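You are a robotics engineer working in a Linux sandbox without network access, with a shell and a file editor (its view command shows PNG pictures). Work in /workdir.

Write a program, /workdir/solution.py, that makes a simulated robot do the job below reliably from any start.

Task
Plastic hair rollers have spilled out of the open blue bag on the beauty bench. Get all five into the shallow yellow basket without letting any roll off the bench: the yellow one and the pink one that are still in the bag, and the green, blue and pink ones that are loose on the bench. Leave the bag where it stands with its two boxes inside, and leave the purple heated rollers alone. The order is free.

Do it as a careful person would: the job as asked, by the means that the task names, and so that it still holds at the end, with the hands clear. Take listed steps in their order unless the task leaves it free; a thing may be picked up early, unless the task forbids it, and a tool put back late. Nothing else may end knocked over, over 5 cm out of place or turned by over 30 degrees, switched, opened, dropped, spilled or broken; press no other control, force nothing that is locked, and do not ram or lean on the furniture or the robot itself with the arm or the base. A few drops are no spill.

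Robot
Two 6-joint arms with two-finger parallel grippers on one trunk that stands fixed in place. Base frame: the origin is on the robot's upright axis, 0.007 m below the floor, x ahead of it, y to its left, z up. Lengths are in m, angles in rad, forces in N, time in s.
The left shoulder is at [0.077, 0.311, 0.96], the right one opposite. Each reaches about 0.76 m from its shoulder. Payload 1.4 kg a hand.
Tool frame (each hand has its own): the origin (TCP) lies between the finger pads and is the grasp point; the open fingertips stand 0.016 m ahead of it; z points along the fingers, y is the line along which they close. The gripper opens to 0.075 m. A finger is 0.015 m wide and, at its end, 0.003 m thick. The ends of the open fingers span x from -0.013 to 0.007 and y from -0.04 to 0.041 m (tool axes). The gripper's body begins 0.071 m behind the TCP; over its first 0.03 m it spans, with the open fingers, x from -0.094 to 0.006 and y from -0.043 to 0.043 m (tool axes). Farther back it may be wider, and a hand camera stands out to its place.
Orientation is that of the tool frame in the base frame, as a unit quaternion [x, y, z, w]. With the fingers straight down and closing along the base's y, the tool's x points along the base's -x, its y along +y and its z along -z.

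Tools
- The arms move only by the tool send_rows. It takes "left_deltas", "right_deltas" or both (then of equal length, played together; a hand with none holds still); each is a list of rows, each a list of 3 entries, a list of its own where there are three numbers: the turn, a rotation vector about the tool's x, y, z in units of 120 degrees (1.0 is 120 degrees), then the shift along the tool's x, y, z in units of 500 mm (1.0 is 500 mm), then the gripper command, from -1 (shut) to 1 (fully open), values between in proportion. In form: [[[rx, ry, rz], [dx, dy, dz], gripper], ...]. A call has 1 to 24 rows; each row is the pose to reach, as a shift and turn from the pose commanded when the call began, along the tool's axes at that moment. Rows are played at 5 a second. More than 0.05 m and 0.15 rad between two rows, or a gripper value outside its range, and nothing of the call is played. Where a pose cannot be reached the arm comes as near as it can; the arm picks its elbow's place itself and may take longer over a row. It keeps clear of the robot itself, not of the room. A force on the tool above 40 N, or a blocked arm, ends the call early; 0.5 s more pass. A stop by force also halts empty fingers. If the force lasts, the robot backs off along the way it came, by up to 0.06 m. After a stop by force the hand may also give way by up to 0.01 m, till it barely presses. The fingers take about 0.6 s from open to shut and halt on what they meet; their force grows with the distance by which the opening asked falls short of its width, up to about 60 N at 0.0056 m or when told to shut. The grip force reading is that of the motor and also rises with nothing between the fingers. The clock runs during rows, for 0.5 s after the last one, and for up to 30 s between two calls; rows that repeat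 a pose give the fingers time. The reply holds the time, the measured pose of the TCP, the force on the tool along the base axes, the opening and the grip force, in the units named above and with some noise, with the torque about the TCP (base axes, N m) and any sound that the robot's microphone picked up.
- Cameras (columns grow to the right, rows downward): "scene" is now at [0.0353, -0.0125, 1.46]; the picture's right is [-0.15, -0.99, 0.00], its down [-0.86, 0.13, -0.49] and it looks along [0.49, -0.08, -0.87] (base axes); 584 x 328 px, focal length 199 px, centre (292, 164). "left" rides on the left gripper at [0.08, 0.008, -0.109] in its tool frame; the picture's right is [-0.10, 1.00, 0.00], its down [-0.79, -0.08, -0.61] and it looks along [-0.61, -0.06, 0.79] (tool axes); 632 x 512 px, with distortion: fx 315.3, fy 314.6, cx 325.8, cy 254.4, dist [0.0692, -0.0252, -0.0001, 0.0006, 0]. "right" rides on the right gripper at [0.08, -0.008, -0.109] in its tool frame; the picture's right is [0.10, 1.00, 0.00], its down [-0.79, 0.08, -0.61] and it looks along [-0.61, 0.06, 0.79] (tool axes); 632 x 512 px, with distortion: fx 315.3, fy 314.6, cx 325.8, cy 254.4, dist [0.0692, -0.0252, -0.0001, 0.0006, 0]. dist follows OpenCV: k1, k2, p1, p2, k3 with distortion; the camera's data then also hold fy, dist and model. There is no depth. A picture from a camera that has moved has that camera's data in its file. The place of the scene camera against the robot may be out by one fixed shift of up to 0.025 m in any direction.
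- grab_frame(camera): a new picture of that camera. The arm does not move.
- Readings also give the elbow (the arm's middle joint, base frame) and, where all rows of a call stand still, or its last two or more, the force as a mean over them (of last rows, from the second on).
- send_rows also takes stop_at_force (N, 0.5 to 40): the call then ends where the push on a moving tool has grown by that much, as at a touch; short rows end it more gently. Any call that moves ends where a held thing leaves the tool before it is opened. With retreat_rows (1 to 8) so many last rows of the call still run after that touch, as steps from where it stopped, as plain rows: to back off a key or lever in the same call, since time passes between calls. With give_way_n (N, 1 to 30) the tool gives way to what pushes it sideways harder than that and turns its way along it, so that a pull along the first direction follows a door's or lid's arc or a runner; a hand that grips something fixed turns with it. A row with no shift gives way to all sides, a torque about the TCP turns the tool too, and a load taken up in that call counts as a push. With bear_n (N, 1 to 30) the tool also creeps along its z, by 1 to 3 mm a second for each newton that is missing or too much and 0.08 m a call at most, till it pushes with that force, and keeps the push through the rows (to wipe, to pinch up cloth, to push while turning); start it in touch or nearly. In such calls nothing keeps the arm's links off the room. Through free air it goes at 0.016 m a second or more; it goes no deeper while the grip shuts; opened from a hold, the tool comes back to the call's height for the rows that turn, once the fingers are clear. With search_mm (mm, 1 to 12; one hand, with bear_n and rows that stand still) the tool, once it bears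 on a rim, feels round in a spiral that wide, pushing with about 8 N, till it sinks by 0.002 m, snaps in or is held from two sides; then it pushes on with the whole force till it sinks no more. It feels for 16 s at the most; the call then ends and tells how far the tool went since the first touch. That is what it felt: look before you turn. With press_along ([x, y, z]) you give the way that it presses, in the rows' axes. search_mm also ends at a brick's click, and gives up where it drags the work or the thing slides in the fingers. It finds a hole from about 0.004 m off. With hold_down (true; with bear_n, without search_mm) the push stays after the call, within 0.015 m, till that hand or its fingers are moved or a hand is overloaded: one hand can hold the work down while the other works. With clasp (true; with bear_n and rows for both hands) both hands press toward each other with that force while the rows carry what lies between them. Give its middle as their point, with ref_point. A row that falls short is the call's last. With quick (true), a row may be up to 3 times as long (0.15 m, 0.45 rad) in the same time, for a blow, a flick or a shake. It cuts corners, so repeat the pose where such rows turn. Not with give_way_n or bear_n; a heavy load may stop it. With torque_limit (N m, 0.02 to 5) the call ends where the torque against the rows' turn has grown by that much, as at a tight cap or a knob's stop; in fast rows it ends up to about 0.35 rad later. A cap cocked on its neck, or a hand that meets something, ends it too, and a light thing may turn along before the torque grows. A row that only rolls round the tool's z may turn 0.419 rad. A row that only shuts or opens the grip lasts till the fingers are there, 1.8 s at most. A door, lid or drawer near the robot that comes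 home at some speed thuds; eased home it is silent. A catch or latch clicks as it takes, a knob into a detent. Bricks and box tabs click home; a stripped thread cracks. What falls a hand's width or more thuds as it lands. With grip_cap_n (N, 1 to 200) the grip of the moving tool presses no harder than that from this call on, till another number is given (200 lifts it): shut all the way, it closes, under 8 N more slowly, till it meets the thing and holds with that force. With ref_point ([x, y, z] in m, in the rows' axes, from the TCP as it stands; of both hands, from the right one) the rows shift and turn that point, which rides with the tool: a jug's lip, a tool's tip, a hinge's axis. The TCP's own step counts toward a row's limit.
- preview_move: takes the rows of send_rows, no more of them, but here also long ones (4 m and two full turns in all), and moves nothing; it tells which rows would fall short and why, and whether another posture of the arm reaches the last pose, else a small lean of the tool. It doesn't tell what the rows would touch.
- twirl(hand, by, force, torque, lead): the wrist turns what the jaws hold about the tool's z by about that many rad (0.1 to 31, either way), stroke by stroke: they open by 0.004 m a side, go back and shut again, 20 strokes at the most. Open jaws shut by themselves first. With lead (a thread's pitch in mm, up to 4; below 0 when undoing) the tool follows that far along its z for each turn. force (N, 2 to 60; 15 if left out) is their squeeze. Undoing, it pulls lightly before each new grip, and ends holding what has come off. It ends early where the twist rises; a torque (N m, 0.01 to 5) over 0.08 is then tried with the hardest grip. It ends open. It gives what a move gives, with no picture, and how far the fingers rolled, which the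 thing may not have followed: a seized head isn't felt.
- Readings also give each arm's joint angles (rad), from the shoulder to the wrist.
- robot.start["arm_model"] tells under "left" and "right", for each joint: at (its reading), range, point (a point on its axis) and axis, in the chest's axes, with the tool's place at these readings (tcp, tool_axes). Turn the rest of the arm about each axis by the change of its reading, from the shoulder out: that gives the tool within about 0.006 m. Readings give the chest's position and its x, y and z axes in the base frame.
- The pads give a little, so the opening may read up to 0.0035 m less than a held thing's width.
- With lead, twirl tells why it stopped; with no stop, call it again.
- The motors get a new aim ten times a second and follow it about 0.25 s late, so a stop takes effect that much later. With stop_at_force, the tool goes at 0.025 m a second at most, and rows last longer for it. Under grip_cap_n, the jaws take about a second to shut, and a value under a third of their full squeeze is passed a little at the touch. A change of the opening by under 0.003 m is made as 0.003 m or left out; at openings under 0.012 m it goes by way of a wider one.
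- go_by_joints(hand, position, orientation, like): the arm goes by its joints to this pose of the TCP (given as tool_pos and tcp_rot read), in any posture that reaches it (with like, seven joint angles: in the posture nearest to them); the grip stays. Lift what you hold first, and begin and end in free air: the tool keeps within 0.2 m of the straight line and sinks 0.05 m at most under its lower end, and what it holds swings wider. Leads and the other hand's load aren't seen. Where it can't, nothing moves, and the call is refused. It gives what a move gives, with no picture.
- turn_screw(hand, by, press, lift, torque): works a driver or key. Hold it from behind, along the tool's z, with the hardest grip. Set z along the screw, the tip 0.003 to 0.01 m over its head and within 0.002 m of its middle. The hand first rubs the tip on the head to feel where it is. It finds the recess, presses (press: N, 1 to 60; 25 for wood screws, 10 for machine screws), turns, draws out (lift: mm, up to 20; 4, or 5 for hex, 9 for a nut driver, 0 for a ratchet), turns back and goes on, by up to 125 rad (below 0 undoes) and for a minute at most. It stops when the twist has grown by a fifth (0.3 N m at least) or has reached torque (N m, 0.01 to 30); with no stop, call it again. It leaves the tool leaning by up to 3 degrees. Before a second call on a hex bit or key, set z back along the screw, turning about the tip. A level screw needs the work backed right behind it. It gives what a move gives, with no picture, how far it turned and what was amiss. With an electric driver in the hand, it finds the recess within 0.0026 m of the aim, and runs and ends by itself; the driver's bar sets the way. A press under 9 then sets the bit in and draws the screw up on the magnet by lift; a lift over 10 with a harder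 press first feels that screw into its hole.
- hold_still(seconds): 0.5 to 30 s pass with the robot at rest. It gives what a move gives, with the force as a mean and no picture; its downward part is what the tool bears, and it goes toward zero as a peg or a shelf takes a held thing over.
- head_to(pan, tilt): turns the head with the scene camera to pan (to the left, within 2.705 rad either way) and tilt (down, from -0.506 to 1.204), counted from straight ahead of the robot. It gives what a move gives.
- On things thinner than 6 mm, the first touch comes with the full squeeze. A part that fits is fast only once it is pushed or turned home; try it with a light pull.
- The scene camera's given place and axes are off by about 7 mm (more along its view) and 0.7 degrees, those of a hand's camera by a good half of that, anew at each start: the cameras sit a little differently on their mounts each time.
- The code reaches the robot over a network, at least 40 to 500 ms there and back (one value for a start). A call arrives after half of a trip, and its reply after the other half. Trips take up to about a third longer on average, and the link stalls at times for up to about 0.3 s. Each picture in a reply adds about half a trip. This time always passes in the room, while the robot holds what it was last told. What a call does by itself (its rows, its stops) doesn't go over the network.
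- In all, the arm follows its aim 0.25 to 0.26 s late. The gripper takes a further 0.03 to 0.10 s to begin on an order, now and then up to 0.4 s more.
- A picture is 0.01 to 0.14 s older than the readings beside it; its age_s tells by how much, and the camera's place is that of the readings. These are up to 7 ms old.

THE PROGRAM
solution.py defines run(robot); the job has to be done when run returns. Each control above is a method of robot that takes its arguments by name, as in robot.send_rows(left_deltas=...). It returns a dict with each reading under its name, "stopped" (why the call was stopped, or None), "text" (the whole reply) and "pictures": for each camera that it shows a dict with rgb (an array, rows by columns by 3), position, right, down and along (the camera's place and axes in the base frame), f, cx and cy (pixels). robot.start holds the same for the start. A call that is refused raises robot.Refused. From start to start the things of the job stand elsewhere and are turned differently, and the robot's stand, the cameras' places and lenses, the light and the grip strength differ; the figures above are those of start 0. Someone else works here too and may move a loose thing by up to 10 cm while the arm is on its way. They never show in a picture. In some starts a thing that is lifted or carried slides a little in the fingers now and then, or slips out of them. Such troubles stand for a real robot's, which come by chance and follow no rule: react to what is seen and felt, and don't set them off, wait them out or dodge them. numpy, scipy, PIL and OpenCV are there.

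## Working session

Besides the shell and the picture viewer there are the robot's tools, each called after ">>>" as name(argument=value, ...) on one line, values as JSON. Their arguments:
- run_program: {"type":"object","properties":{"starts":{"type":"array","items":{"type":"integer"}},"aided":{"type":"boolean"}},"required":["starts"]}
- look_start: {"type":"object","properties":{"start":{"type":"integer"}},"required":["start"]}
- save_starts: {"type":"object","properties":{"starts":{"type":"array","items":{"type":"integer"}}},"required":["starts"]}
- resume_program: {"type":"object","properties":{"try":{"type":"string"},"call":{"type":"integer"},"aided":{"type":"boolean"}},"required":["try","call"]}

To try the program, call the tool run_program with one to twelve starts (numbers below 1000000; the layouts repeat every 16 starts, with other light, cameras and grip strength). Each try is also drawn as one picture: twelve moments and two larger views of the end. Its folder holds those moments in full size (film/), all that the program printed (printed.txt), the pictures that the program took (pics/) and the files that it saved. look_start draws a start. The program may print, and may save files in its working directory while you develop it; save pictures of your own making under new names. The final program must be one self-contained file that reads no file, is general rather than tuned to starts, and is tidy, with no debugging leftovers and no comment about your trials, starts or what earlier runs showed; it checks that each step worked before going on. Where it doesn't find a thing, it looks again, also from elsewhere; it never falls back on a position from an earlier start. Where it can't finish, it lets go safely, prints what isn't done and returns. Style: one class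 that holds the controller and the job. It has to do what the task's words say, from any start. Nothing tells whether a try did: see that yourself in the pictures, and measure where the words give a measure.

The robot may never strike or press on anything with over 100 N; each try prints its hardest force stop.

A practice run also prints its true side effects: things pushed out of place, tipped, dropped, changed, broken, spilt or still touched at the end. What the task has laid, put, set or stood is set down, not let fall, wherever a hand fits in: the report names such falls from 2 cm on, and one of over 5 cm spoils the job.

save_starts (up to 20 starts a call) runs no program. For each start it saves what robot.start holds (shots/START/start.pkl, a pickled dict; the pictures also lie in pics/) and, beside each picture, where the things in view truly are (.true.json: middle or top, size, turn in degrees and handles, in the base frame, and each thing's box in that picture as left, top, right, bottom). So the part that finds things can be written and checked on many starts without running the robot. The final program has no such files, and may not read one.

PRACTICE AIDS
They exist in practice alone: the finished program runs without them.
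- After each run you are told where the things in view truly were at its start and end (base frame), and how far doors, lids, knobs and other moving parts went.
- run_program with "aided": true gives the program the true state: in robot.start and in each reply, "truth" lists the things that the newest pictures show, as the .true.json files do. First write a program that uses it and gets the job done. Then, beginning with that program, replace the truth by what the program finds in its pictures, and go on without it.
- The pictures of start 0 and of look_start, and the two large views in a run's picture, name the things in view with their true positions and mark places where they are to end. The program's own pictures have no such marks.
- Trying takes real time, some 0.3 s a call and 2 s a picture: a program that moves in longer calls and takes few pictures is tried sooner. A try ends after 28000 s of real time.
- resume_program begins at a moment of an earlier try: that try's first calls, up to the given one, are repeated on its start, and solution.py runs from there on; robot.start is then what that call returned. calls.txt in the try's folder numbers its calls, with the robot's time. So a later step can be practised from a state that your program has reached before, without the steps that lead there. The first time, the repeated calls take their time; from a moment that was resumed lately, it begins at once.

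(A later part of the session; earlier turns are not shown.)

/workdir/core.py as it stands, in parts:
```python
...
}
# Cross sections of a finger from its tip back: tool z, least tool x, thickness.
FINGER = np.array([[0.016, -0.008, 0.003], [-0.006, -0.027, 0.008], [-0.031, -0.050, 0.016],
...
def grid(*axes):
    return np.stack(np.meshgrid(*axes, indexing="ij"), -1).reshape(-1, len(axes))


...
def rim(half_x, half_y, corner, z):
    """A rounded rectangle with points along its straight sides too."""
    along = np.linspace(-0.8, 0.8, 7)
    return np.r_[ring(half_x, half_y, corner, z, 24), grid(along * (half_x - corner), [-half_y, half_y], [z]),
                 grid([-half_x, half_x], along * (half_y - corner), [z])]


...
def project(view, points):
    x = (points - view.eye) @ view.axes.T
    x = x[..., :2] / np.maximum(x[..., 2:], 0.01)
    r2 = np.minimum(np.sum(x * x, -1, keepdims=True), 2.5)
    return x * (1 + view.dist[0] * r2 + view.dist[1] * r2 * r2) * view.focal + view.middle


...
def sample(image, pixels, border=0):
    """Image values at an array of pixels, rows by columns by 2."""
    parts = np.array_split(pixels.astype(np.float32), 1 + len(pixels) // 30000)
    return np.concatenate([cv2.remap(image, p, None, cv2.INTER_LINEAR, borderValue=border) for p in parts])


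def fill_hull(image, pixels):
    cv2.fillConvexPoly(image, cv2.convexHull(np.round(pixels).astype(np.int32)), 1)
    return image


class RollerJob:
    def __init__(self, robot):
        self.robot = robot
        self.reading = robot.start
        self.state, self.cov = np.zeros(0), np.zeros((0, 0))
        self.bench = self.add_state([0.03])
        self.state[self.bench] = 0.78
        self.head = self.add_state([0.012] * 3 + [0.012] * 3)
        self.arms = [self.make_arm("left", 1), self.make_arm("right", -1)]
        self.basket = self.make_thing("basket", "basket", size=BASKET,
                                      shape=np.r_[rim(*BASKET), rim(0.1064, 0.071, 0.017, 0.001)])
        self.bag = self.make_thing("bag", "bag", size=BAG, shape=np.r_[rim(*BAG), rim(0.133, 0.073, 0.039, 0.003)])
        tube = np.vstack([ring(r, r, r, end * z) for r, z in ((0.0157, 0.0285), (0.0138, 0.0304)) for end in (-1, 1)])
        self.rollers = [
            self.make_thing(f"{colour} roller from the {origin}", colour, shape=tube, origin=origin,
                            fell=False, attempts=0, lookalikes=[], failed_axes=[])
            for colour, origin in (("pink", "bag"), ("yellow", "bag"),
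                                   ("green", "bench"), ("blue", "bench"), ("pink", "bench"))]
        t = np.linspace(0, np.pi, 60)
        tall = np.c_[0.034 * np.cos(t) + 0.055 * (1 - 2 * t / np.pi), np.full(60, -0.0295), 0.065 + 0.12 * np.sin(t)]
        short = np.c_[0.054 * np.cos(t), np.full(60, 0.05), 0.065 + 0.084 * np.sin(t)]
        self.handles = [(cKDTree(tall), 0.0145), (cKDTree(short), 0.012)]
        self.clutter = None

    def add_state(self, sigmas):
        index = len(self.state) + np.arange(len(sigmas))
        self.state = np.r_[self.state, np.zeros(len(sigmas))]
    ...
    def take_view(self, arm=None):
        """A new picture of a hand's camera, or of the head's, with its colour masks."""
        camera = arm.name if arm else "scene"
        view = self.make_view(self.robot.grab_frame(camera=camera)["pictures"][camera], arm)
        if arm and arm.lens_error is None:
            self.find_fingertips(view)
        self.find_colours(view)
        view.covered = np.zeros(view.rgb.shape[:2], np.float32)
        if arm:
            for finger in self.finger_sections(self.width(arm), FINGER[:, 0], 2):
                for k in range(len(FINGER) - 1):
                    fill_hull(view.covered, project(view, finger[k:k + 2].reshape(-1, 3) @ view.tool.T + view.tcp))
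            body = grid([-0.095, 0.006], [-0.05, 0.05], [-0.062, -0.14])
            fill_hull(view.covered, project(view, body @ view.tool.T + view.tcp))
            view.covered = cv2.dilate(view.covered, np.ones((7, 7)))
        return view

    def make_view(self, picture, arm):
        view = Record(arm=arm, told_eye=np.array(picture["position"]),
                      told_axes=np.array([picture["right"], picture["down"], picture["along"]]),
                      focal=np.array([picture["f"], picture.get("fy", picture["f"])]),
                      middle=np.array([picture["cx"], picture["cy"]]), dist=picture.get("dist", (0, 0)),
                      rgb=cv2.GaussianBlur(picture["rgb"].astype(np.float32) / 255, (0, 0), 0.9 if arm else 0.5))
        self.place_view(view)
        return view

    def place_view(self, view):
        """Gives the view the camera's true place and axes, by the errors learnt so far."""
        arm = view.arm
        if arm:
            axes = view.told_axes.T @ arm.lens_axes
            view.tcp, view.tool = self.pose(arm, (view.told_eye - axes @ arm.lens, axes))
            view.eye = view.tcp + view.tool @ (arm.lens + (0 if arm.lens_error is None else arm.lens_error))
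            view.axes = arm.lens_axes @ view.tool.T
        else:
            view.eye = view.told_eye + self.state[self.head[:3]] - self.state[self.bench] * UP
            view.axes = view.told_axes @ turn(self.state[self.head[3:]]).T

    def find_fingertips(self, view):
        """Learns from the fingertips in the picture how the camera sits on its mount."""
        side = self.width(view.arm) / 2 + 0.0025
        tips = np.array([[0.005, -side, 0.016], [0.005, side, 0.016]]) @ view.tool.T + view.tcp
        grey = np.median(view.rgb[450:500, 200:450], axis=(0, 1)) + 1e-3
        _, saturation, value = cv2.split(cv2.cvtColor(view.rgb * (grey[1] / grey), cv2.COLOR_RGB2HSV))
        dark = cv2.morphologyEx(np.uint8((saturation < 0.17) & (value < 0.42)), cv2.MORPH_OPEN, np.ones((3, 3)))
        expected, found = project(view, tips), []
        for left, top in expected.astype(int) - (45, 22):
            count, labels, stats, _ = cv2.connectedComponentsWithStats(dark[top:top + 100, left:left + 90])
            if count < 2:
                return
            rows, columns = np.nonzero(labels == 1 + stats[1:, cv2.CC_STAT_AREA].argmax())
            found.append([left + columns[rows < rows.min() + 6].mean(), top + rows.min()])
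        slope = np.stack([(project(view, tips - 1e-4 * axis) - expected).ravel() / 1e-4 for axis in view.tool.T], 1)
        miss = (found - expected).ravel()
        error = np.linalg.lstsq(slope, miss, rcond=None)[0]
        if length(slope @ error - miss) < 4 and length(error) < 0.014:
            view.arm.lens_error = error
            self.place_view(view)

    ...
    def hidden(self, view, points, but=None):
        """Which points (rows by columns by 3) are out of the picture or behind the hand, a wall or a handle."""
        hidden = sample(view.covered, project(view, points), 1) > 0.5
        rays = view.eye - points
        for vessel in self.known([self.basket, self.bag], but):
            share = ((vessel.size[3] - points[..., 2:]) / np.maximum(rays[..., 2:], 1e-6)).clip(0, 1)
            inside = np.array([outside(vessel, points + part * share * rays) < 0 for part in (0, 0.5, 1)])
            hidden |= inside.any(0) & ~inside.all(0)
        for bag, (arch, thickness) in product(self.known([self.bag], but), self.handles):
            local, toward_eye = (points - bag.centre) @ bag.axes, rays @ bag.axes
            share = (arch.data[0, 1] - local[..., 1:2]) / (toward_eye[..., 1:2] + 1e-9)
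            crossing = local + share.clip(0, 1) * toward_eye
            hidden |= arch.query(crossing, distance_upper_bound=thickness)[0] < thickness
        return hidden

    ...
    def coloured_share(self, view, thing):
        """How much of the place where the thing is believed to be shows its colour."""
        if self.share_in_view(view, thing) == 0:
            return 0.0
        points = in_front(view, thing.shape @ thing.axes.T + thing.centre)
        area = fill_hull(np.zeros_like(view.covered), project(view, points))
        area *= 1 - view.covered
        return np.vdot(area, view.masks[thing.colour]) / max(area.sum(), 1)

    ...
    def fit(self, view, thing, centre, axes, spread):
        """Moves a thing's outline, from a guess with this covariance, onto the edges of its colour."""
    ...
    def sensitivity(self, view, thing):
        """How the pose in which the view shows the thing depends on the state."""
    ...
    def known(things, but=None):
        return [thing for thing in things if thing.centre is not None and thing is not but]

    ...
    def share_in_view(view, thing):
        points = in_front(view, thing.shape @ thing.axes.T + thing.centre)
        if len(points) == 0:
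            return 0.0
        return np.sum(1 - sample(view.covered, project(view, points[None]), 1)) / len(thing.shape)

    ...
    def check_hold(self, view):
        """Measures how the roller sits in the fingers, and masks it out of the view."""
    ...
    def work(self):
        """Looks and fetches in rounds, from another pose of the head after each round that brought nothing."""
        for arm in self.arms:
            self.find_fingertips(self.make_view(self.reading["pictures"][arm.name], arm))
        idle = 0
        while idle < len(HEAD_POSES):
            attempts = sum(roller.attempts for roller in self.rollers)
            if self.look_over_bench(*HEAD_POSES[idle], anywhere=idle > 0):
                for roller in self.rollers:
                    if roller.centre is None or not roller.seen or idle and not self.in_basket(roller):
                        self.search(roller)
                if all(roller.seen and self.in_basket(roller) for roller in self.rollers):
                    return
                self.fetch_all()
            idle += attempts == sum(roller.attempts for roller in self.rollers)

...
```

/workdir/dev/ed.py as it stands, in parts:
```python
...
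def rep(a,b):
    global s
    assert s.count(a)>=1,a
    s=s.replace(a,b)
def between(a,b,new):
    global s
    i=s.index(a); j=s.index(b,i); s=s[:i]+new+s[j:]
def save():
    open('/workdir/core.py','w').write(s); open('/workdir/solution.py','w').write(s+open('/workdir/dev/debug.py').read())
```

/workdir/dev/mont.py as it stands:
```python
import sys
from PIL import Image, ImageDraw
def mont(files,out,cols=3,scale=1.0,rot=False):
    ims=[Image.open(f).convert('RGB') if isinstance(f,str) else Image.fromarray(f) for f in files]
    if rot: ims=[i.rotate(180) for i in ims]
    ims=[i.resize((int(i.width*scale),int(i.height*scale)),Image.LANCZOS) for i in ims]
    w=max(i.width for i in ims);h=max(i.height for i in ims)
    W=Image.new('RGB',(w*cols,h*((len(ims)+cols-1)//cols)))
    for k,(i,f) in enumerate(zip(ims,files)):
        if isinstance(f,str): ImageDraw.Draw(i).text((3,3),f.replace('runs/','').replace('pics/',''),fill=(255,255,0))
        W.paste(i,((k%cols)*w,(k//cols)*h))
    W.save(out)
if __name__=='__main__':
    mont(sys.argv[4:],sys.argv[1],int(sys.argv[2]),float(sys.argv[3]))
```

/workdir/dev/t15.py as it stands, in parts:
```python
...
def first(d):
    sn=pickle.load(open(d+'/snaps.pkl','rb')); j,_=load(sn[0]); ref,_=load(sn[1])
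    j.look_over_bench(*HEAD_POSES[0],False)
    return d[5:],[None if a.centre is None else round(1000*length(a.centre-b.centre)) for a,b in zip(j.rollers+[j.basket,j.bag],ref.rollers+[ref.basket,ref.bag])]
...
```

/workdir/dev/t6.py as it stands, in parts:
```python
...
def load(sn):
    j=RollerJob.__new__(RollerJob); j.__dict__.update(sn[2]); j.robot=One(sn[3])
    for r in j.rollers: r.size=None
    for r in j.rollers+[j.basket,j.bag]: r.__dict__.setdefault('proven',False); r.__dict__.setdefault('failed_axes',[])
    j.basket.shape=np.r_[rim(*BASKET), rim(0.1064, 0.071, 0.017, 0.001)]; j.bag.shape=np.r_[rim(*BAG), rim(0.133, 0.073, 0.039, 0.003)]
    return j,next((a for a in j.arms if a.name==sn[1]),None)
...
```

```bash
cd /workdir && cat > dev/t16.py <<'E'
import sys; sys.path.insert(0,'dev')
from t6 import *
top = grid(np.arange(0.4, 0.8, 0.01), np.arange(-0.7, 0.7, 0.01), [0.0])
out={'hand':[],'hand0':[],'scene':[],'scene0':[]}; pal={}
for d in sorted(glob.glob('runs/00[67]_*')):
    st,_=pickle.load(open(d+'/log.pkl','rb'))
    def grey(p):
        im=p['rgb']; h,w=im.shape[:2]; return im[-h//16:,w//3:-w//3].mean((0,1))/255
    for n,sn in enumerate(pickle.load(open(d+'/snaps.pkl','rb'))[:26]):
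        j,arm=load(sn); cam=sn[1] or 'scene'; p=sn[3]['pictures'][cam]; v=j.make_view(p,arm)
        px=sample(v.rgb,project(v,top[None]))[0]+1e-3; r=px/px[:,1:2]
        b=(np.abs(r-[1.2,1,.8])<[.22,1,.2]).all(1)&(px[:,1]>0.3)
        if b.sum()>30:
            be=np.median(r[b],0)*np.median(px[b,1])
            for k,g in (('',grey(p)),('0',grey(st['pictures'][cam]))):
                q=be/g; out[('hand' if arm else 'scene')+k].append([q[0]/q[1],q[1],q[2]/q[1]])
        if arm and n%3==1:
            v=j.take_view(arm)
            for t in j.known(j.rollers+[j.basket,j.bag]):
                if j.share_in_view(v,t)>0.9:
                    a=fill_hull(np.zeros_like(v.covered),project(v,t.shape@t.axes.T+t.centre))*v.masks[t.colour]>0
                    if a.sum()>200:
                        P=v.rgb[a]; P=P[P.max(1)>np.percentile(P.max(1),60)]; pal.setdefault(t.colour,[]).append(np.median(P,0))
np.set_printoptions(precision=2,suppress=True)
for k,v in out.items(): print(k,len(v),np.percentile(v,[0,5,50,95,100],axis=0).T)
for k,v in pal.items():
    v=np.array(v); print(k,len(v),np.median(v,0),np.percentile(v/v[:,1:2],[5,95],axis=0).ravel(),np.percentile(v.max(1),[5,95]))
E
python3 dev/t16.py; python3 - <<'E'
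import cv2,numpy as np
ims=[cv2.imread(f'/workdir/shots/{s}/pics/000_scene.png') for s in (691,726,746,694)]
cv2.imwrite('/tmp/a.png',np.vstack([np.hstack(ims[:2]),np.hstack(ims[2:])]))
E
```

```text
Traceback (most recent call last):
  File "/workdir/dev/t16.py", line 6, in <module>
    st,_=pickle.load(open(d+'/log.pkl','rb'))
                     ~~~~^^^^^^^^^^^^^^^^^^^
FileNotFoundError: [Errno 2] No such file or directory: 'runs/006_start0/log.pkl'
```

View /tmp/a.png

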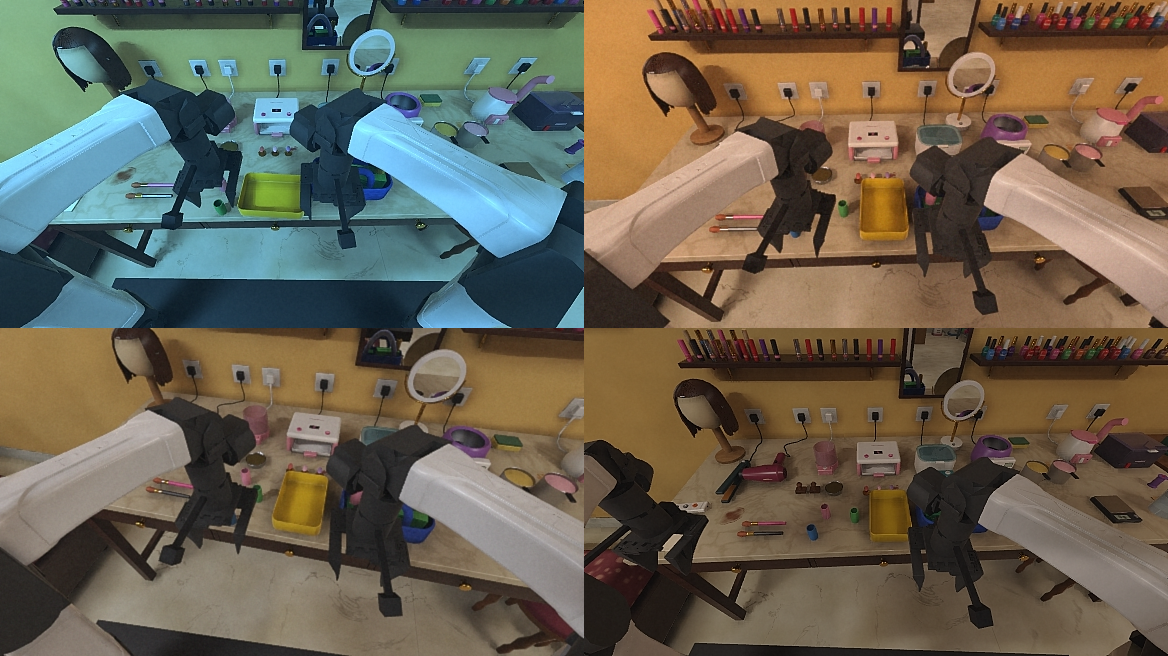

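```bash
cd /workdir && ls runs/*/snaps.pkl | wc -l; ls runs/*/log.pkl | cut -d/ -f2 | tr '\n' ' '; sed -i "s#st,_=pickle.load(open(d+'/log.pkl','rb'))#st={'pictures':{c:{'rgb':cv2.imread(f'{d}/pics/000_{c}.png')[...,::-1]} for c in ('left','right','scene')}}#" dev/t16.py; python3 dev/t16.py
```

```text
43
002_start0 004_start0 004_start11 004_start13 004_start16 004_start3 004_start33 004_start46 004_start8 005_start3 007_start101 007_start102 007_start104 007_start105 007_start106 007_start107 007_start108 007_start109 007_start110 007_start111 007_start112 007_start98 008_start0 008_start102 008_start13 008_start3 008_start5 008_start8 009_start1 009_start10 009_start11 009_start2 009_start3 009_start4 009_start7 009_start9 010_start11 010_start12 010_start14 010_start3 010_start4 010_start6 013_start234589 013_start300 013_start90015 hand 469 [[0.98 1.02 1.06 1.1  1.16]
 [2.13 2.48 3.31 4.34 5.18]
 [0.78 0.81 0.84 0.89 0.93]]
hand0 469 [[1.04 1.06 1.09 1.12 1.18]
 [1.79 2.17 2.75 3.39 4.14]
 [0.76 0.8  0.83 0.86 0.89]]
scene 31 [[1.07 1.07 1.09 1.11 1.12]
 [2.65 2.75 2.98 3.17 3.23]
 [0.79 0.79 0.81 0.82 0.82]]
scene0 31 [[1.04 1.04 1.08 1.1  1.11]
 [1.05 1.38 2.52 2.92 2.93]
 [0.8  0.8  0.81 0.94 0.94]]
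pink 142 [0.64 0.39 0.42] [1.53 1.   0.95 1.81 1.   1.12] [0.46 0.79]
green 72 [0.25 0.4  0.2 ] [0.6  1.   0.47 0.68 1.   0.54] [0.28 0.55]
basket 48 [0.68 0.53 0.12] [1.28 1.   0.2  1.34 1.   0.25] [0.57 0.75]
blue 65 [0.23 0.36 0.5 ] [0.61 1.   1.24 0.71 1.   1.41] [0.26 0.61]
yellow 73 [0.65 0.53 0.22] [1.2  1.   0.39 1.35 1.   0.45] [0.48 0.77]
bag 25 [0.16 0.2  0.39] [0.76 1.   1.92 0.79 1.   2.02] [0.37 0.45]
```

```bash
cd /workdir && python3 - <<'E'
import sys; sys.path.insert(0,'/workdir/dev')
from ed import *
rep('''# Cross sections of a finger''','''# Red, green and blue of the bench, the basket and the rollers, and of the robot's dark parts.
TINTS = np.float32([[1.17, 1, 0.78], [1.3, 1, 0.22], [1.64, 1, 1.06], [0.64, 1, 0.5], [0.66, 1, 1.33], [1.25, 1, 0.42]])
BODY_GREY = np.float32([0.215, 0.2, 0.189])
# Cross sections of a finger''')
rep('''class RollerJob:
''','''def restore_highlights(rgb, clipped):
    """Fills in the overexposed channels of pixels from the tint that best suits their other channels."""
    rgb, clipped = rgb[:, None], clipped[:, None]
    weight = np.where(clipped, 0.02, 1)
    guesses = TINTS * np.sum(weight * TINTS * rgb, -1, keepdims=True) / np.sum(weight * TINTS ** 2, -1, keepdims=True)
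    guesses *= np.max(clipped * rgb / guesses, -1, keepdims=True).clip(1)
    best = np.argmin(np.sum(weight * (guesses - rgb) ** 2, -1), 1)
    return np.where(clipped, guesses, rgb)[np.arange(len(rgb)), best]


class RollerJob:
''')
rep('''        self.clutter = None

''','''        self.clutter = None
        self.gains = {}

''')
rep('''        view = self.make_view(self.robot.grab_frame(camera=camera)["pictures"][camera], arm)
''','''        view = self.make_view(self.robot.grab_frame(camera=camera), camera, arm)
''')
between('''    def make_view(self, picture, arm):''','''    def place_view(''','''    def make_view(self, reply, camera, arm):
        """A camera's first picture gives its gain, by the robot's own hand or trunk at the lower edge."""
        picture = reply["pictures"][camera]
        rgb = cv2.GaussianBlur(picture["rgb"].astype(np.float32) / 255, (0, 0), 0.9 if arm else 0.5)
        clipped = rgb > 0.96
        body = rgb[-rgb.shape[0] // 16:, rgb.shape[1] // 3:-rgb.shape[1] // 3]
        rgb *= self.gains.setdefault(camera, BODY_GREY / (body.mean((0, 1)) + 1e-3))
        bright = clipped.any(-1)
        rgb[bright] = restore_highlights(rgb[bright], clipped[bright])
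        view = Record(arm=arm, rgb=rgb, told_eye=np.array(picture["position"]),
                      told_axes=np.array([picture["right"], picture["down"], picture["along"]]),
                      focal=np.array([picture["f"], picture.get("fy", picture["f"])]),
                      middle=np.array([picture["cx"], picture["cy"]]), dist=picture.get("dist", (0, 0)))
        self.place_view(view)
        return view

''')
rep('''        grey = np.median(view.rgb[450:500, 200:450], axis=(0, 1)) + 1e-3
        _, saturation, value = cv2.split(cv2.cvtColor(view.rgb * (grey[1] / grey), cv2.COLOR_RGB2HSV))
''','''        _, saturation, value = cv2.split(cv2.cvtColor(view.rgb * (BODY_GREY[1] / BODY_GREY), cv2.COLOR_RGB2HSV))
''')
rep('''self.make_view(self.reading["pictures"][arm.name], arm)''','''self.make_view(self.reading, arm.name, arm)''')
save()
E
grep -n "def place_view" -B3 -A2 core.py | head; cat dev/ed.py
cat > dev/t17.py <<'E'
# fits under synthetic exposure / cast: old code against new
import sys,pickle,glob,copy; sys.path.insert(0,'.'); sys.path.insert(0,'dev')
import numpy as np,cv2, core, core_v011
from multiprocessing import Pool
cv2.setNumThreads(1)
AUG={'1':(1,1,1),'dark':(.45,.45,.45),'x1.5':(1.5,1.5,1.5),'x2':(2,2,2),'x2.4':(2.4,2.4,2.4),'cyan':(.65,1.1,1.5),'red':(1.6,1,.75),'green':(.8,1.4,.8),'mag':(1.5,.9,1.5),'x1.8r':(2.1,1.8,1.6)}
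def aug(rgb,g): return np.clip(rgb*np.float32(g),0,255).round().astype(np.uint8)
class One:
    def __init__(s,o): s.o=o
    def grab_frame(s,camera): return s.o
def load(M,sn,first,g=(1,1,1),norm=True):
    cam=sn[1] or 'scene'; h,w=first.shape[:2]
    if norm: g=np.array(g)*50/first[-h//16:,w//3:-w//3,1].mean()
    o=dict(sn[3]); o['pictures']={cam:dict(sn[3]['pictures'][cam],rgb=aug(sn[3]['pictures'][cam]['rgb'],g))}
    j=M.RollerJob.__new__(M.RollerJob); j.__dict__.update(copy.deepcopy({k:v for k,v in sn[2].items() if k not in('clutter','reading','handles')})); j.robot=One(o)
    for k in ('clutter','reading','handles'): setattr(j,k,sn[2][k])
    j.gains={cam:core.BODY_GREY/np.float32(aug(first,g)[-h//16:,w//3:-w//3].mean((0,1))/255+1e-3)}
    for r in j.rollers: r.size=None
    for r in j.rollers+[j.basket,j.bag]: r.__dict__.setdefault('proven',False); r.__dict__.setdefault('failed_axes',[])
    j.basket.shape=np.r_[M.rim(*M.BASKET), M.rim(0.1064, 0.071, 0.017, 0.001)]; j.bag.shape=np.r_[M.rim(*M.BAG), M.rim(0.133, 0.073, 0.039, 0.003)]
    return j,next((a for a in j.arms if a.name==sn[1]),None)
def firsts(d,S): return {**{c:cv2.imread(f'{d}/pics/000_{c}.png')[...,::-1] for c in ('left','right')},None:S[0][3]['pictures']['scene']['rgb']}
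MODS=[core] if len(sys.argv)>1 else [core_v011,core]
def go(d):
    S=pickle.load(open(d+'/snaps.pkl','rb')); F=firsts(d,S); out=[]
    for sn in S[1:]:
        ref={}
        for M in MODS:
            for a,g in AUG.items():
                j,arm=load(M,sn,F[sn[1]],g); v=j.take_view(arm)
                if arm and arm.held: j.check_hold(v)
                for t in j.known(j.rollers+[j.basket,j.bag]):
                    if j.share_in_view(v,t)<0.3 or a!='1' and t.name not in ref: continue
                    m=j.sensitivity(v,t); f=j.fit(v,t,t.centre,t.axes,4*m@j.cov@m.T+np.diag([0.003]*3+[0.02]*3)**2)
                    if a=='1' and M is MODS[0] and f.quality>0.8: ref[t.name]=f.centre
                    if t.name in ref: out.append((M.__name__,a,t.colour,bool(arm),f.quality,np.linalg.norm(f.centre-ref[t.name])*1000,np.linalg.norm(f.centre-v.eye)))
    return out
if __name__=='__main__':
    R=sum(Pool(2).map(go,sorted(glob.glob('runs/007_*'))[:4]),[])
    for M in MODS:
      for hand in (True,False):
        print(M.__name__,'hand' if hand else 'head','(share good / median shift mm of near ones)')
        for a in AUG:
            s=f'{a:6}'
            for c in ('pink','yellow','green','blue','basket','bag'):
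                r=np.array([x[4:] for x in R if x[:4]==(M.__name__,a,c,hand)]).reshape(-1,3); ok=r[:,0]>(0.72 if c not in('basket','bag') and hand else 0.55)
                near=ok&((r[:,2]<0.3)|(not hand))
                s+=f' {c} {ok.mean() if len(ok) else -1:.2f}/{np.median(r[near,1]) if near.any() else -1:.1f}'
            print(s)
E
time python3 dev/t17.py
```

```text
284-        self.place_view(view)
285-        return view
286-
287:    def place_view(self, view):
288-        """Gives the view the camera's true place and axes, by the errors learnt so far."""
289-        arm = view.arm
s=open('/workdir/core.py').read()
def rep(a,b):
    global s
    assert s.count(a)>=1,a
    s=s.replace(a,b)
def between(a,b,new):
    global s
    i=s.index(a); j=s.index(b,i); s=s[:i]+new+s[j:]
def save():
    open('/workdir/core.py','w').write(s); open('/workdir/solution.py','w').write(s+open('/workdir/dev/debug.py').read())
core_v011 hand (share good / median shift mm of near ones)
1      pink 1.00/0.0 yellow 1.00/0.0 green 1.00/0.0 blue 1.00/0.0 basket 1.00/0.0 bag 1.00/-1.0
dark   pink 0.99/0.2 yellow 1.00/0.2 green 0.98/0.1 blue 0.98/0.2 basket 1.00/0.1 bag 1.00/-1.0
x1.5   pink 0.83/0.2 yellow 0.76/0.4 green 0.98/0.1 blue 0.94/0.1 basket 0.92/0.8 bag 1.00/-1.0
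x2     pink 0.43/0.4 yellow 0.52/0.6 green 0.87/1.2 blue 0.57/0.7 basket 0.85/0.7 bag 0.71/-1.0
x2.4   pink 0.04/2.0 yellow 0.52/0.7 green 0.56/1.1 blue 0.13/1.1 basket 0.84/0.8 bag 0.43/-1.0
cyan   pink 0.00/-1.0 yellow 0.00/-1.0 green 0.02/-1.0 blue 0.36/1.5 basket 0.00/-1.0 bag 1.00/-1.0
red    pink 0.06/2.6 yellow 0.00/-1.0 green 0.00/-1.0 blue 0.00/-1.0 basket 0.10/0.2 bag 0.00/-1.0
green  pink 0.00/-1.0 yellow 0.00/-1.0 green 0.23/1.2 blue 0.00/-1.0 basket 0.00/-1.0 bag 0.00/-1.0
mag    pink 0.00/-1.0 yellow 0.00/-1.0 green 0.00/-1.0 blue 0.00/-1.0 basket 0.00/-1.0 bag 0.00/-1.0
x1.8r  pink 0.45/0.8 yellow 0.40/0.6 green 0.33/0.8 blue 0.13/1.7 basket 0.64/1.2 bag 0.29/-1.0
core_v011 head (share good / median shift mm of near ones)
1      pink 1.00/0.0 yellow -1.00/-1.0 green 1.00/0.0 blue 1.00/0.0 basket 1.00/0.0 bag 1.00/0.0
dark   pink 1.00/0.3 yellow -1.00/-1.0 green 1.00/0.2 blue 1.00/0.2 basket 1.00/0.4 bag 1.00/0.1
x1.5   pink 1.00/0.1 yellow -1.00/-1.0 green 1.00/0.1 blue 1.00/0.2 basket 1.00/0.6 bag 1.00/0.0
x2     pink 1.00/0.8 yellow -1.00/-1.0 green 1.00/2.0 blue 1.00/1.1 basket 1.00/0.6 bag 1.00/1.9
x2.4   pink 0.14/1.6 yellow -1.00/-1.0 green 0.67/2.0 blue 0.00/-1.0 basket 1.00/0.7 bag 0.00/-1.0
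cyan   pink 0.00/-1.0 yellow -1.00/-1.0 green 0.33/2.2 blue 1.00/1.7 basket 0.00/-1.0 bag 1.00/0.3
red    pink 0.00/-1.0 yellow -1.00/-1.0 green 0.00/-1.0 blue 0.00/-1.0 basket 0.00/-1.0 bag 0.00/-1.0
green  pink 0.00/-1.0 yellow -1.00/-1.0 green 0.33/2.2 blue 0.00/-1.0 basket 0.00/-1.0 bag 0.00/-1.0
mag    pink 0.00/-1.0 yellow -1.00/-1.0 green 0.00/-1.0 blue 0.00/-1.0 basket 0.00/-1.0 bag 0.00/-1.0
x1.8r  pink 0.71/0.6 yellow -1.00/-1.0 green 0.00/-1.0 blue 0.00/-1.0 basket 0.33/1.6 bag 0.00/-1.0
core hand (share good / median shift mm of near ones)
1      pink 0.99/0.0 yellow 1.00/0.0 green 1.00/0.0 blue 1.00/0.0 basket 1.00/0.0 bag 1.00/-1.0
dark   pink 1.00/0.1 yellow 1.00/0.1 green 1.00/0.0 blue 1.00/0.0 basket 1.00/0.0 bag 1.00/-1.0
x1.5   pink 1.00/0.3 yellow 1.00/0.6 green 1.00/0.2 blue 1.00/0.1 basket 1.00/0.2 bag 1.00/-1.0
x2     pink 0.83/0.5 yellow 0.96/1.1 green 1.00/0.6 blue 0.98/0.6 basket 1.00/0.7 bag 1.00/-1.0
x2.4   pink 0.63/0.5 yellow 0.56/1.2 green 1.00/0.5 blue 0.98/0.8 basket 0.98/1.2 bag 1.00/-1.0
cyan   pink 0.99/0.1 yellow 1.00/0.1 green 1.00/0.0 blue 0.98/0.0 basket 1.00/0.0 bag 1.00/-1.0
red    pink 0.98/0.3 yellow 0.96/0.4 green 1.00/0.3 blue 1.00/0.2 basket 1.00/0.2 bag 1.00/-1.0
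green  pink 1.00/0.1 yellow 1.00/0.1 green 1.00/0.0 blue 1.00/0.0 basket 1.00/0.0 bag 1.00/-1.0
mag    pink 0.99/0.2 yellow 1.00/0.3 green 1.00/0.2 blue 1.00/0.2 basket 1.00/0.1 bag 1.00/-1.0
x1.8r  pink 0.93/0.6 yellow 0.92/0.9 green 1.00/0.8 blue 0.96/0.6 basket 1.00/0.5 bag 1.00/-1.0
core head (share good / median shift mm of near ones)
1      pink 1.00/0.0 yellow -1.00/-1.0 green 1.00/0.0 blue 1.00/0.0 basket 1.00/0.1 bag 1.00/0.0
dark   pink 1.00/0.1 yellow -1.00/-1.0 green 1.00/0.2 blue 1.00/0.1 basket 1.00/0.2 bag 1.00/0.0
x1.5   pink 1.00/0.2 yellow -1.00/-1.0 green 1.00/0.2 blue 1.00/0.2 basket 1.00/0.2 bag 1.00/0.1
x2     pink 1.00/0.3 yellow -1.00/-1.0 green 1.00/0.2 blue 1.00/0.2 basket 1.00/0.6 bag 1.00/1.2
x2.4   pink 1.00/0.9 yellow -1.00/-1.0 green 1.00/0.4 blue 1.00/0.6 basket 1.00/2.1 bag 1.00/2.2
cyan   pink 1.00/0.1 yellow -1.00/-1.0 green 1.00/0.1 blue 1.00/0.1 basket 1.00/0.1 bag 1.00/0.1
red    pink 1.00/0.1 yellow -1.00/-1.0 green 1.00/0.2 blue 1.00/0.2 basket 1.00/0.2 bag 1.00/0.1
green  pink 1.00/0.1 yellow -1.00/-1.0 green 1.00/0.1 blue 1.00/0.2 basket 1.00/0.1 bag 1.00/0.0
mag    pink 1.00/0.1 yellow -1.00/-1.0 green 1.00/0.2 blue 1.00/0.2 basket 1.00/0.1 bag 1.00/0.1
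x1.8r  pink 1.00/0.3 yellow -1.00/-1.0 green 1.00/0.3 blue 1.00/0.2 basket 1.00/1.2 bag 1.00/1.2
real	2m4.384s
user	3m52.169s
sys	0m4.681s
```

```bash
cd /workdir && cat > dev/t18.py <<'E'
import sys; sys.path.insert(0,'dev')
from t17 import *
from mont import mont
M=core
def show(v,lab):
    im=(v.rgb.clip(0,1)*255).astype(np.uint8).copy()
    for c,col in (('pink',(255,0,255)),('yellow',(255,255,255)),('blue',(0,255,255)),('basket',(255,0,0))):
        cv2.drawContours(im,cv2.findContours(v.masks[c].astype(np.uint8),cv2.RETR_LIST,cv2.CHAIN_APPROX_NONE)[0],-1,col,1)
    im=im[:340].copy(); cv2.putText(im,lab,(5,330),0,0.6,(255,255,0),1); return im
def fits(j,v):
    o={}
    for t in j.known(j.rollers+[j.basket]):
        if j.share_in_view(v,t)>0.3:
            m=j.sensitivity(v,t); o[t.name]=j.fit(v,t,t.centre,t.axes,4*m@j.cov@m.T+np.diag([0.003]*3+[0.02]*3)**2).quality
    return o
ims=[]
d='runs/013_start90015'; S=pickle.load(open(d+'/snaps.pkl','rb')); F=firsts(d,S)
for sn in S:
    if sn[1]=='left' and sn[0]<90:
        j,arm=load(M,sn,F['left'],norm=False); v=j.take_view(arm); print(sn[0],{k[:6]+k[-4:]:round(float(q),2) for k,q in fits(j,v).items()})
        if sn[0] in (43,58,80): ims.append(show(v,str(sn[0])))
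for d in sorted(glob.glob('runs/007_*'))[:4]:
    S=pickle.load(open(d+'/snaps.pkl','rb')); F=firsts(d,S); n=0
    for sn in S[1:-1]:
        r=[]
        for g in (1,2):
            j,arm=load(M,sn,F[sn[1]],(g,g,g)); v=j.take_view(arm); r.append(fits(j,v))
        bad=[k for k in r[0] if r[0][k]>0.85 and r[1][k]<0.66]
        if bad:
            n+=1
            if n%2 and len(ims)<9: ims.append(show(v,f'{d[-4:]} {sn[0]} {bad[0]} {r[1][bad[0]]:.2f}'))
mont(ims,'/tmp/a.png',3,0.8)
E
python3 dev/t18.py
```

```text
43 {'pink r bag': 1.0, 'yellow bag': 0.98, 'green ench': 1.0, 'blue rench': 0.99, 'pink rench': 0.74, 'basketsket': 0.93}
45 {'pink r bag': 0.13, 'yellow bag': 0.63, 'green ench': 1.0, 'blue rench': 0.94, 'basketsket': 0.71}
48 {'pink r bag': 0.0, 'yellow bag': 0.37, 'green ench': 0.97, 'blue rench': 0.93, 'basketsket': 0.48}
52 {'pink r bag': 0.17, 'yellow bag': 0.38, 'basketsket': 0.86}
58 {'pink r bag': 0.18, 'yellow bag': 0.9, 'green ench': 0.88, 'basketsket': 1.0}
60 {'pink r bag': 0.18, 'blue rench': 0.97, 'pink rench': 0.62, 'basketsket': 0.93}
64 {'pink r bag': 0.8, 'blue rench': 1.0, 'pink rench': 0.75, 'basketsket': 0.79}
67 {'blue rench': 0.92, 'pink rench': 0.94, 'basketsket': 0.95}
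72 {'pink r bag': 0.86, 'yellow bag': 0.71, 'basketsket': 0.83}
78 {'pink r bag': 0.56, 'yellow bag': 0.71, 'blue rench': 0.92, 'basketsket': 0.98}
80 {'pink rench': 0.71}
84 {'pink rench': 0.75}
88 {'blue rench': 1.0, 'basketsket': 0.96}
```

View /tmp/a.png

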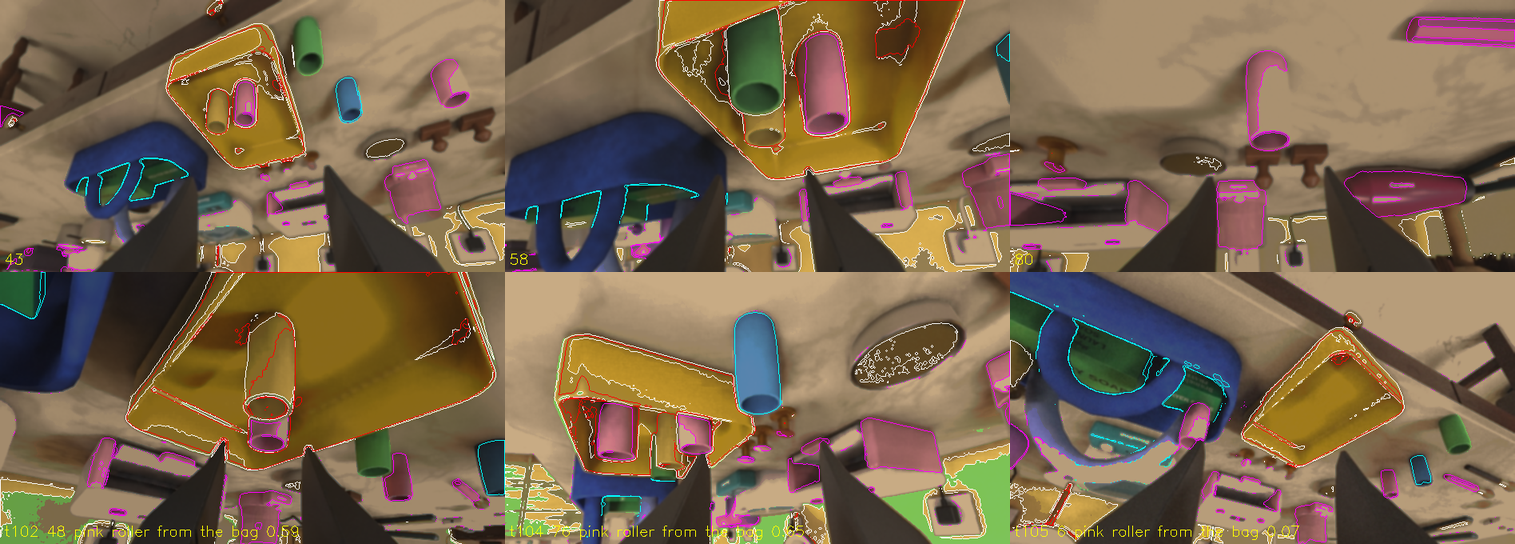

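```bash
cd /workdir && python3 - <<'E'
import sys; sys.path.insert(0,'dev')
from t17 import *
d='runs/013_start90015'; S=pickle.load(open(d+'/snaps.pkl','rb'))
im=[s for s in S if s[0]==80][0][3]['pictures']['left']['rgb']; im=cv2.GaussianBlur(im,(0,0),0.9)
for r in (90,130): print(im[r,288:364:4].T)
print(np.bincount(im[:200,:,1].ravel())[240:], np.bincount(im[:200,:,0].ravel())[240:])
E
```

```text
[[225 203 251 255 255 255 255 255 255 255 255 254 255 255 255 254 255 255
  254]
 [178 156 168 184 199 216 232 244 253 254 254 254 255 253 247 251 255 255
  254]
 [135 120 158 183 201 225 244 254 255 255 255 254 255 255 253 221 222 234
  238]]
[[255 254 253 254 255 255 255 255 255 254 255 255 255 255 255 255 255 255
  255]
 [228 238 217 216 228 239 254 255 255 255 255 254 255 255 255 255 255 255
  255]
 [169 180 197 217 234 249 255 255 254 254 255 255 255 255 255 255 249 247
  250]]
[  289   321   310   353   361   318   365   366   441   472   456   471
   576  2004 34112 57825] [  186   169   203   199   225   235   224   271   287   387   468   697
   999  2840 39334 69542]
```

```bash
cd /workdir && python3 - <<'E'
import sys; sys.path.insert(0,'/workdir/dev')
from ed import *
between('''# Red, green and blue of the bench''','''BODY_GREY =''','''# Red, green and blue of the bench, the wall, the basket and the rollers, and of the robot's dark parts.
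TINTS = np.array([[1.17, 1, 0.78], [1.25, 1, 0.6], [1.3, 1, 0.22],
                  [1.64, 1, 1.06], [0.64, 1, 0.5], [0.66, 1, 1.33], [1.25, 1, 0.42]])
''')
rep('''        view = Record(arm=arm, rgb=rgb, told_eye=np.array(picture["position"]),
''','''        view = Record(arm=arm, rgb=rgb, glare=cv2.erode(np.float32(clipped.all(-1)), np.ones((3, 3))),
                      told_eye=np.array(picture["position"]),
''')
rep('''        """Which points (rows by columns by 3) are out of the picture or behind the hand, a wall or a handle."""
        hidden = sample(view.covered, project(view, points), 1) > 0.5
''','''        """Which points (rows by columns by 3) are out of view, in glare, or behind the hand, a wall or a handle."""
        hidden = sample(view.covered + view.glare, project(view, points), 1) > 0.5
''')
save()
E
python3 dev/t18.py; python3 dev/t17.py n | grep -v "^dark\|^green\|^mag"
```

```text
43 {'pink r bag': 0.98, 'yellow bag': 0.98, 'green ench': 1.0, 'blue rench': 0.99, 'pink rench': 0.77, 'basketsket': 0.92}
45 {'pink r bag': 0.12, 'yellow bag': 0.63, 'green ench': 1.0, 'blue rench': 0.94, 'basketsket': 0.69}
48 {'pink r bag': 0.0, 'yellow bag': 0.37, 'green ench': 0.97, 'blue rench': 0.93, 'basketsket': 0.49}
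52 {'pink r bag': 0.17, 'yellow bag': 0.38, 'basketsket': 0.86}
58 {'pink r bag': 0.18, 'yellow bag': 0.9, 'green ench': 0.88, 'basketsket': 1.0}
60 {'pink r bag': 0.12, 'blue rench': 0.99, 'pink rench': 0.74, 'basketsket': 0.93}
64 {'pink r bag': 0.8, 'blue rench': 1.0, 'pink rench': 0.74, 'basketsket': 0.76}
67 {'blue rench': 0.93, 'pink rench': 0.95, 'basketsket': 0.95}
72 {'pink r bag': 0.8, 'yellow bag': 0.73, 'basketsket': 0.83}
78 {'pink r bag': 0.63, 'yellow bag': 0.71, 'blue rench': 0.94, 'basketsket': 0.95}
80 {'pink rench': 0.87}
84 {'pink rench': 0.9}
88 {'blue rench': 1.0, 'basketsket': 1.0}
core hand (share good / median shift mm of near ones)
1      pink 1.00/0.0 yellow 1.00/0.0 green 1.00/0.0 blue 1.00/0.0 basket 1.00/0.0 bag 1.00/-1.0
x1.5   pink 1.00/0.3 yellow 1.00/0.4 green 1.00/0.2 blue 1.00/0.1 basket 1.00/0.2 bag 1.00/-1.0
x2     pink 0.83/0.5 yellow 0.88/0.5 green 1.00/0.5 blue 0.94/0.5 basket 1.00/0.8 bag 1.00/-1.0
x2.4   pink 0.63/0.8 yellow 0.48/0.7 green 0.98/0.7 blue 0.91/0.7 basket 0.98/1.3 bag 1.00/-1.0
cyan   pink 1.00/0.1 yellow 1.00/0.1 green 1.00/0.0 blue 0.98/0.0 basket 1.00/0.0 bag 1.00/-1.0
red    pink 0.99/0.3 yellow 0.96/0.4 green 1.00/0.2 blue 1.00/0.2 basket 1.00/0.2 bag 1.00/-1.0
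x1.8r  pink 0.93/0.4 yellow 0.96/0.7 green 1.00/0.5 blue 0.98/0.6 basket 1.00/0.5 bag 1.00/-1.0
core head (share good / median shift mm of near ones)
1      pink 1.00/0.0 yellow -1.00/-1.0 green 1.00/0.0 blue 1.00/0.0 basket 1.00/0.0 bag 1.00/0.0
x1.5   pink 1.00/0.2 yellow -1.00/-1.0 green 1.00/0.1 blue 1.00/0.2 basket 1.00/0.2 bag 1.00/0.1
x2     pink 1.00/0.3 yellow -1.00/-1.0 green 1.00/0.0 blue 1.00/0.2 basket 1.00/0.8 bag 1.00/1.2
x2.4   pink 1.00/0.8 yellow -1.00/-1.0 green 1.00/0.4 blue 1.00/0.4 basket 1.00/2.4 bag 1.00/2.2
cyan   pink 1.00/0.1 yellow -1.00/-1.0 green 1.00/0.1 blue 1.00/0.1 basket 1.00/0.1 bag 1.00/0.1
red    pink 1.00/0.1 yellow -1.00/-1.0 green 1.00/0.1 blue 1.00/0.2 basket 1.00/0.3 bag 1.00/0.1
x1.8r  pink 1.00/0.4 yellow -1.00/-1.0 green 1.00/0.2 blue 1.00/0.1 basket 1.00/0.9 bag 1.00/1.2
```

```bash
cd /workdir && python3 - <<'E'
import sys; sys.path.insert(0,'/workdir/dev')
from ed import *
rep('''        area *= 1 - view.covered
''','''        area *= (1 - view.covered) * (1 - view.glare)
''')
save()
E
for s in 300 234589; do grep -n "choose_grasp == yellow" -A12 runs/013_start$s/trace.txt | cut -c1-190 | head -14; done; python3 - <<'E'
import pickle,cv2,numpy as np
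st,log=pickle.load(open('/workdir/runs/013_start300/log.pkl','rb'))
ims=[(i+1,o['pictures']['right']['rgb']) for i,(n,k,o) in enumerate(log) if n=='grab_frame' and k['camera']=='right']
print([i for i,_ in ims])
cv2.imwrite('/tmp/a.png',np.hstack([im for i,im in ims[5:7]])[...,::-1])
E
```

```text
39:[24 t51.7 cpu0.6] choose_grasp == yellow roller from the bag right head 29 tilt 34 open 0.064 off [1.8, 1.0, 14.0] room 17.8
40-[25 t58.0 cpu0.0] follow True [[326, -23, 204], [385, -357, 204], [385, -357, 192]] miss [0.3, 1.8, -2.8] F [1.4, -1.0, 2.3] w 0.0638
41-[26 t58.0 cpu0.1] look right True yellow roller from the [410.4, -342.7, 113.0] az1.00 | yellow:0.98 basket:0.85 bag:0.82 blue:0.81 pink:1.00 bench 0.7890
42-[27 t60.4 cpu0.0] follow True [[398, -348, 159]] miss [0.2, 0.0, 1.4] F [-0.1, -1.0, 1.3] w 0.0638
43-[28 t62.3 cpu0.0] follow True [[412, -342, 127]] miss [-0.7, -0.7, 0.4] F [-0.5, -0.3, 1.8] w 0.0638
44-[29 t62.3 cpu0.1] look right True yellow roller from the [410.5, -342.5, 112.7] az1.00 | yellow:0.81 bag:0.73 pink:0.63 bench 0.7899
45-[30 t66.6 cpu0.0] set_jaws 0.000 -> 0.0312 15.3N
46-[31 t68.3 cpu0.0] follow True [[412, -343, 152]] miss [-0.8, 0.3, 0.1] F [-0.3, -0.8, -2.2] w 0.0312
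47-[31 t68.3 cpu0.8] choose_spot [43.2, -24.7, 4.0] head 62 tilt 34 room 13.4
48-[33 t76.3 cpu0.0] follow True [[411, -343, 243], [355, 15, 243], [355, 15, 123]] miss [-0.6, -0.7, -0.2] F [0.2, 0.4, 1.2] w 0.0312
49-[34 t76.3 cpu0.0] check_hold None [8.5, 0.3, 12.1] axis [-0.01  0.    1.  ]
50-[34 t76.3 cpu0.1] look right True basket [396.0, -13.3, -0.2] az1.00 | basket:0.95 pink:0.95 green:1.00 bench 0.7892
51-[35 t78.8 cpu0.0] follow True [[355, 13, 90]] miss [0.6, -0.2, -0.4] F [2.3, 2.8, 1.4] w 0.0312
40:[23 t53.0 cpu0.7] choose_grasp == yellow roller from the bag right head 33 tilt 34 open 0.064 off [1.7, 1.1, 14.0] room 17.9
41-[24 t60.1 cpu0.0] follow True [[485, 9, 223], [420, -335, 223], [445, -338, 190]] miss [-0.5, -0.8, 2.2] F [0.1, -1.4, 2.0] w 0.0644
42-[25 t60.1 cpu0.2] look right True yellow roller from the [467.6, -319.8, 112.7] az1.00 | yellow:1.00 basket:0.93 bag:0.78 blue:1.00 pink:0.82 bench 0.7712
43-[26 t62.8 cpu0.0] follow True [[459, -328, 160]] miss [-0.2, 1.5, -0.8] F [0.6, -0.9, 2.4] w 0.0644
44-[27 t64.5 cpu0.0] follow True [[469, -319, 127]] miss [-0.0, -0.4, 0.2] F [1.1, -1.0, 2.5] w 0.0644
45-[28 t64.5 cpu0.2] look right True yellow roller from the [467.6, -319.4, 112.6] az1.00 | yellow:0.79 bag:0.67 bench 0.7720
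46-[29 t68.9 cpu0.0] set_jaws 0.000 -> 0.0311 13.1N
47-[30 t70.6 cpu0.0] follow True [[470, -319, 152]] miss [-1.2, -0.1, -0.2] F [-0.1, 0.4, -2.1] w 0.0311
48-[30 t70.6 cpu1.4] choose_spot [-72.0, 12.3, 4.0] head 16 tilt 34 room 14.0
49-[32 t79.4 cpu0.0] follow True [[469, -319, 243], [403, 51, 243], [403, 51, 123]] miss [0.7, -0.5, 0.6] F [0.7, 1.0, 2.1] w 0.0311
50-[33 t79.4 cpu0.0] check_hold None [9.6, 0.8, 11.2] axis [-0.02 -0.01  1.  ]
51-[33 t79.4 cpu0.1] look right True basket [473.1, 36.8, 0.0] az1.00 | basket:0.84 bag:0.59 pink:0.90 green:0.99 blue:1.00 pink:0.93 bench 0.7713
52-[34 t81.9 cpu0.0] follow True [[402, 48, 90]] miss [0.5, 0.6, 0.9] F [-0.4, -0.8, 1.3] w 0.0311
[6, 8, 11, 18, 24, 26, 29, 34, 40]
```

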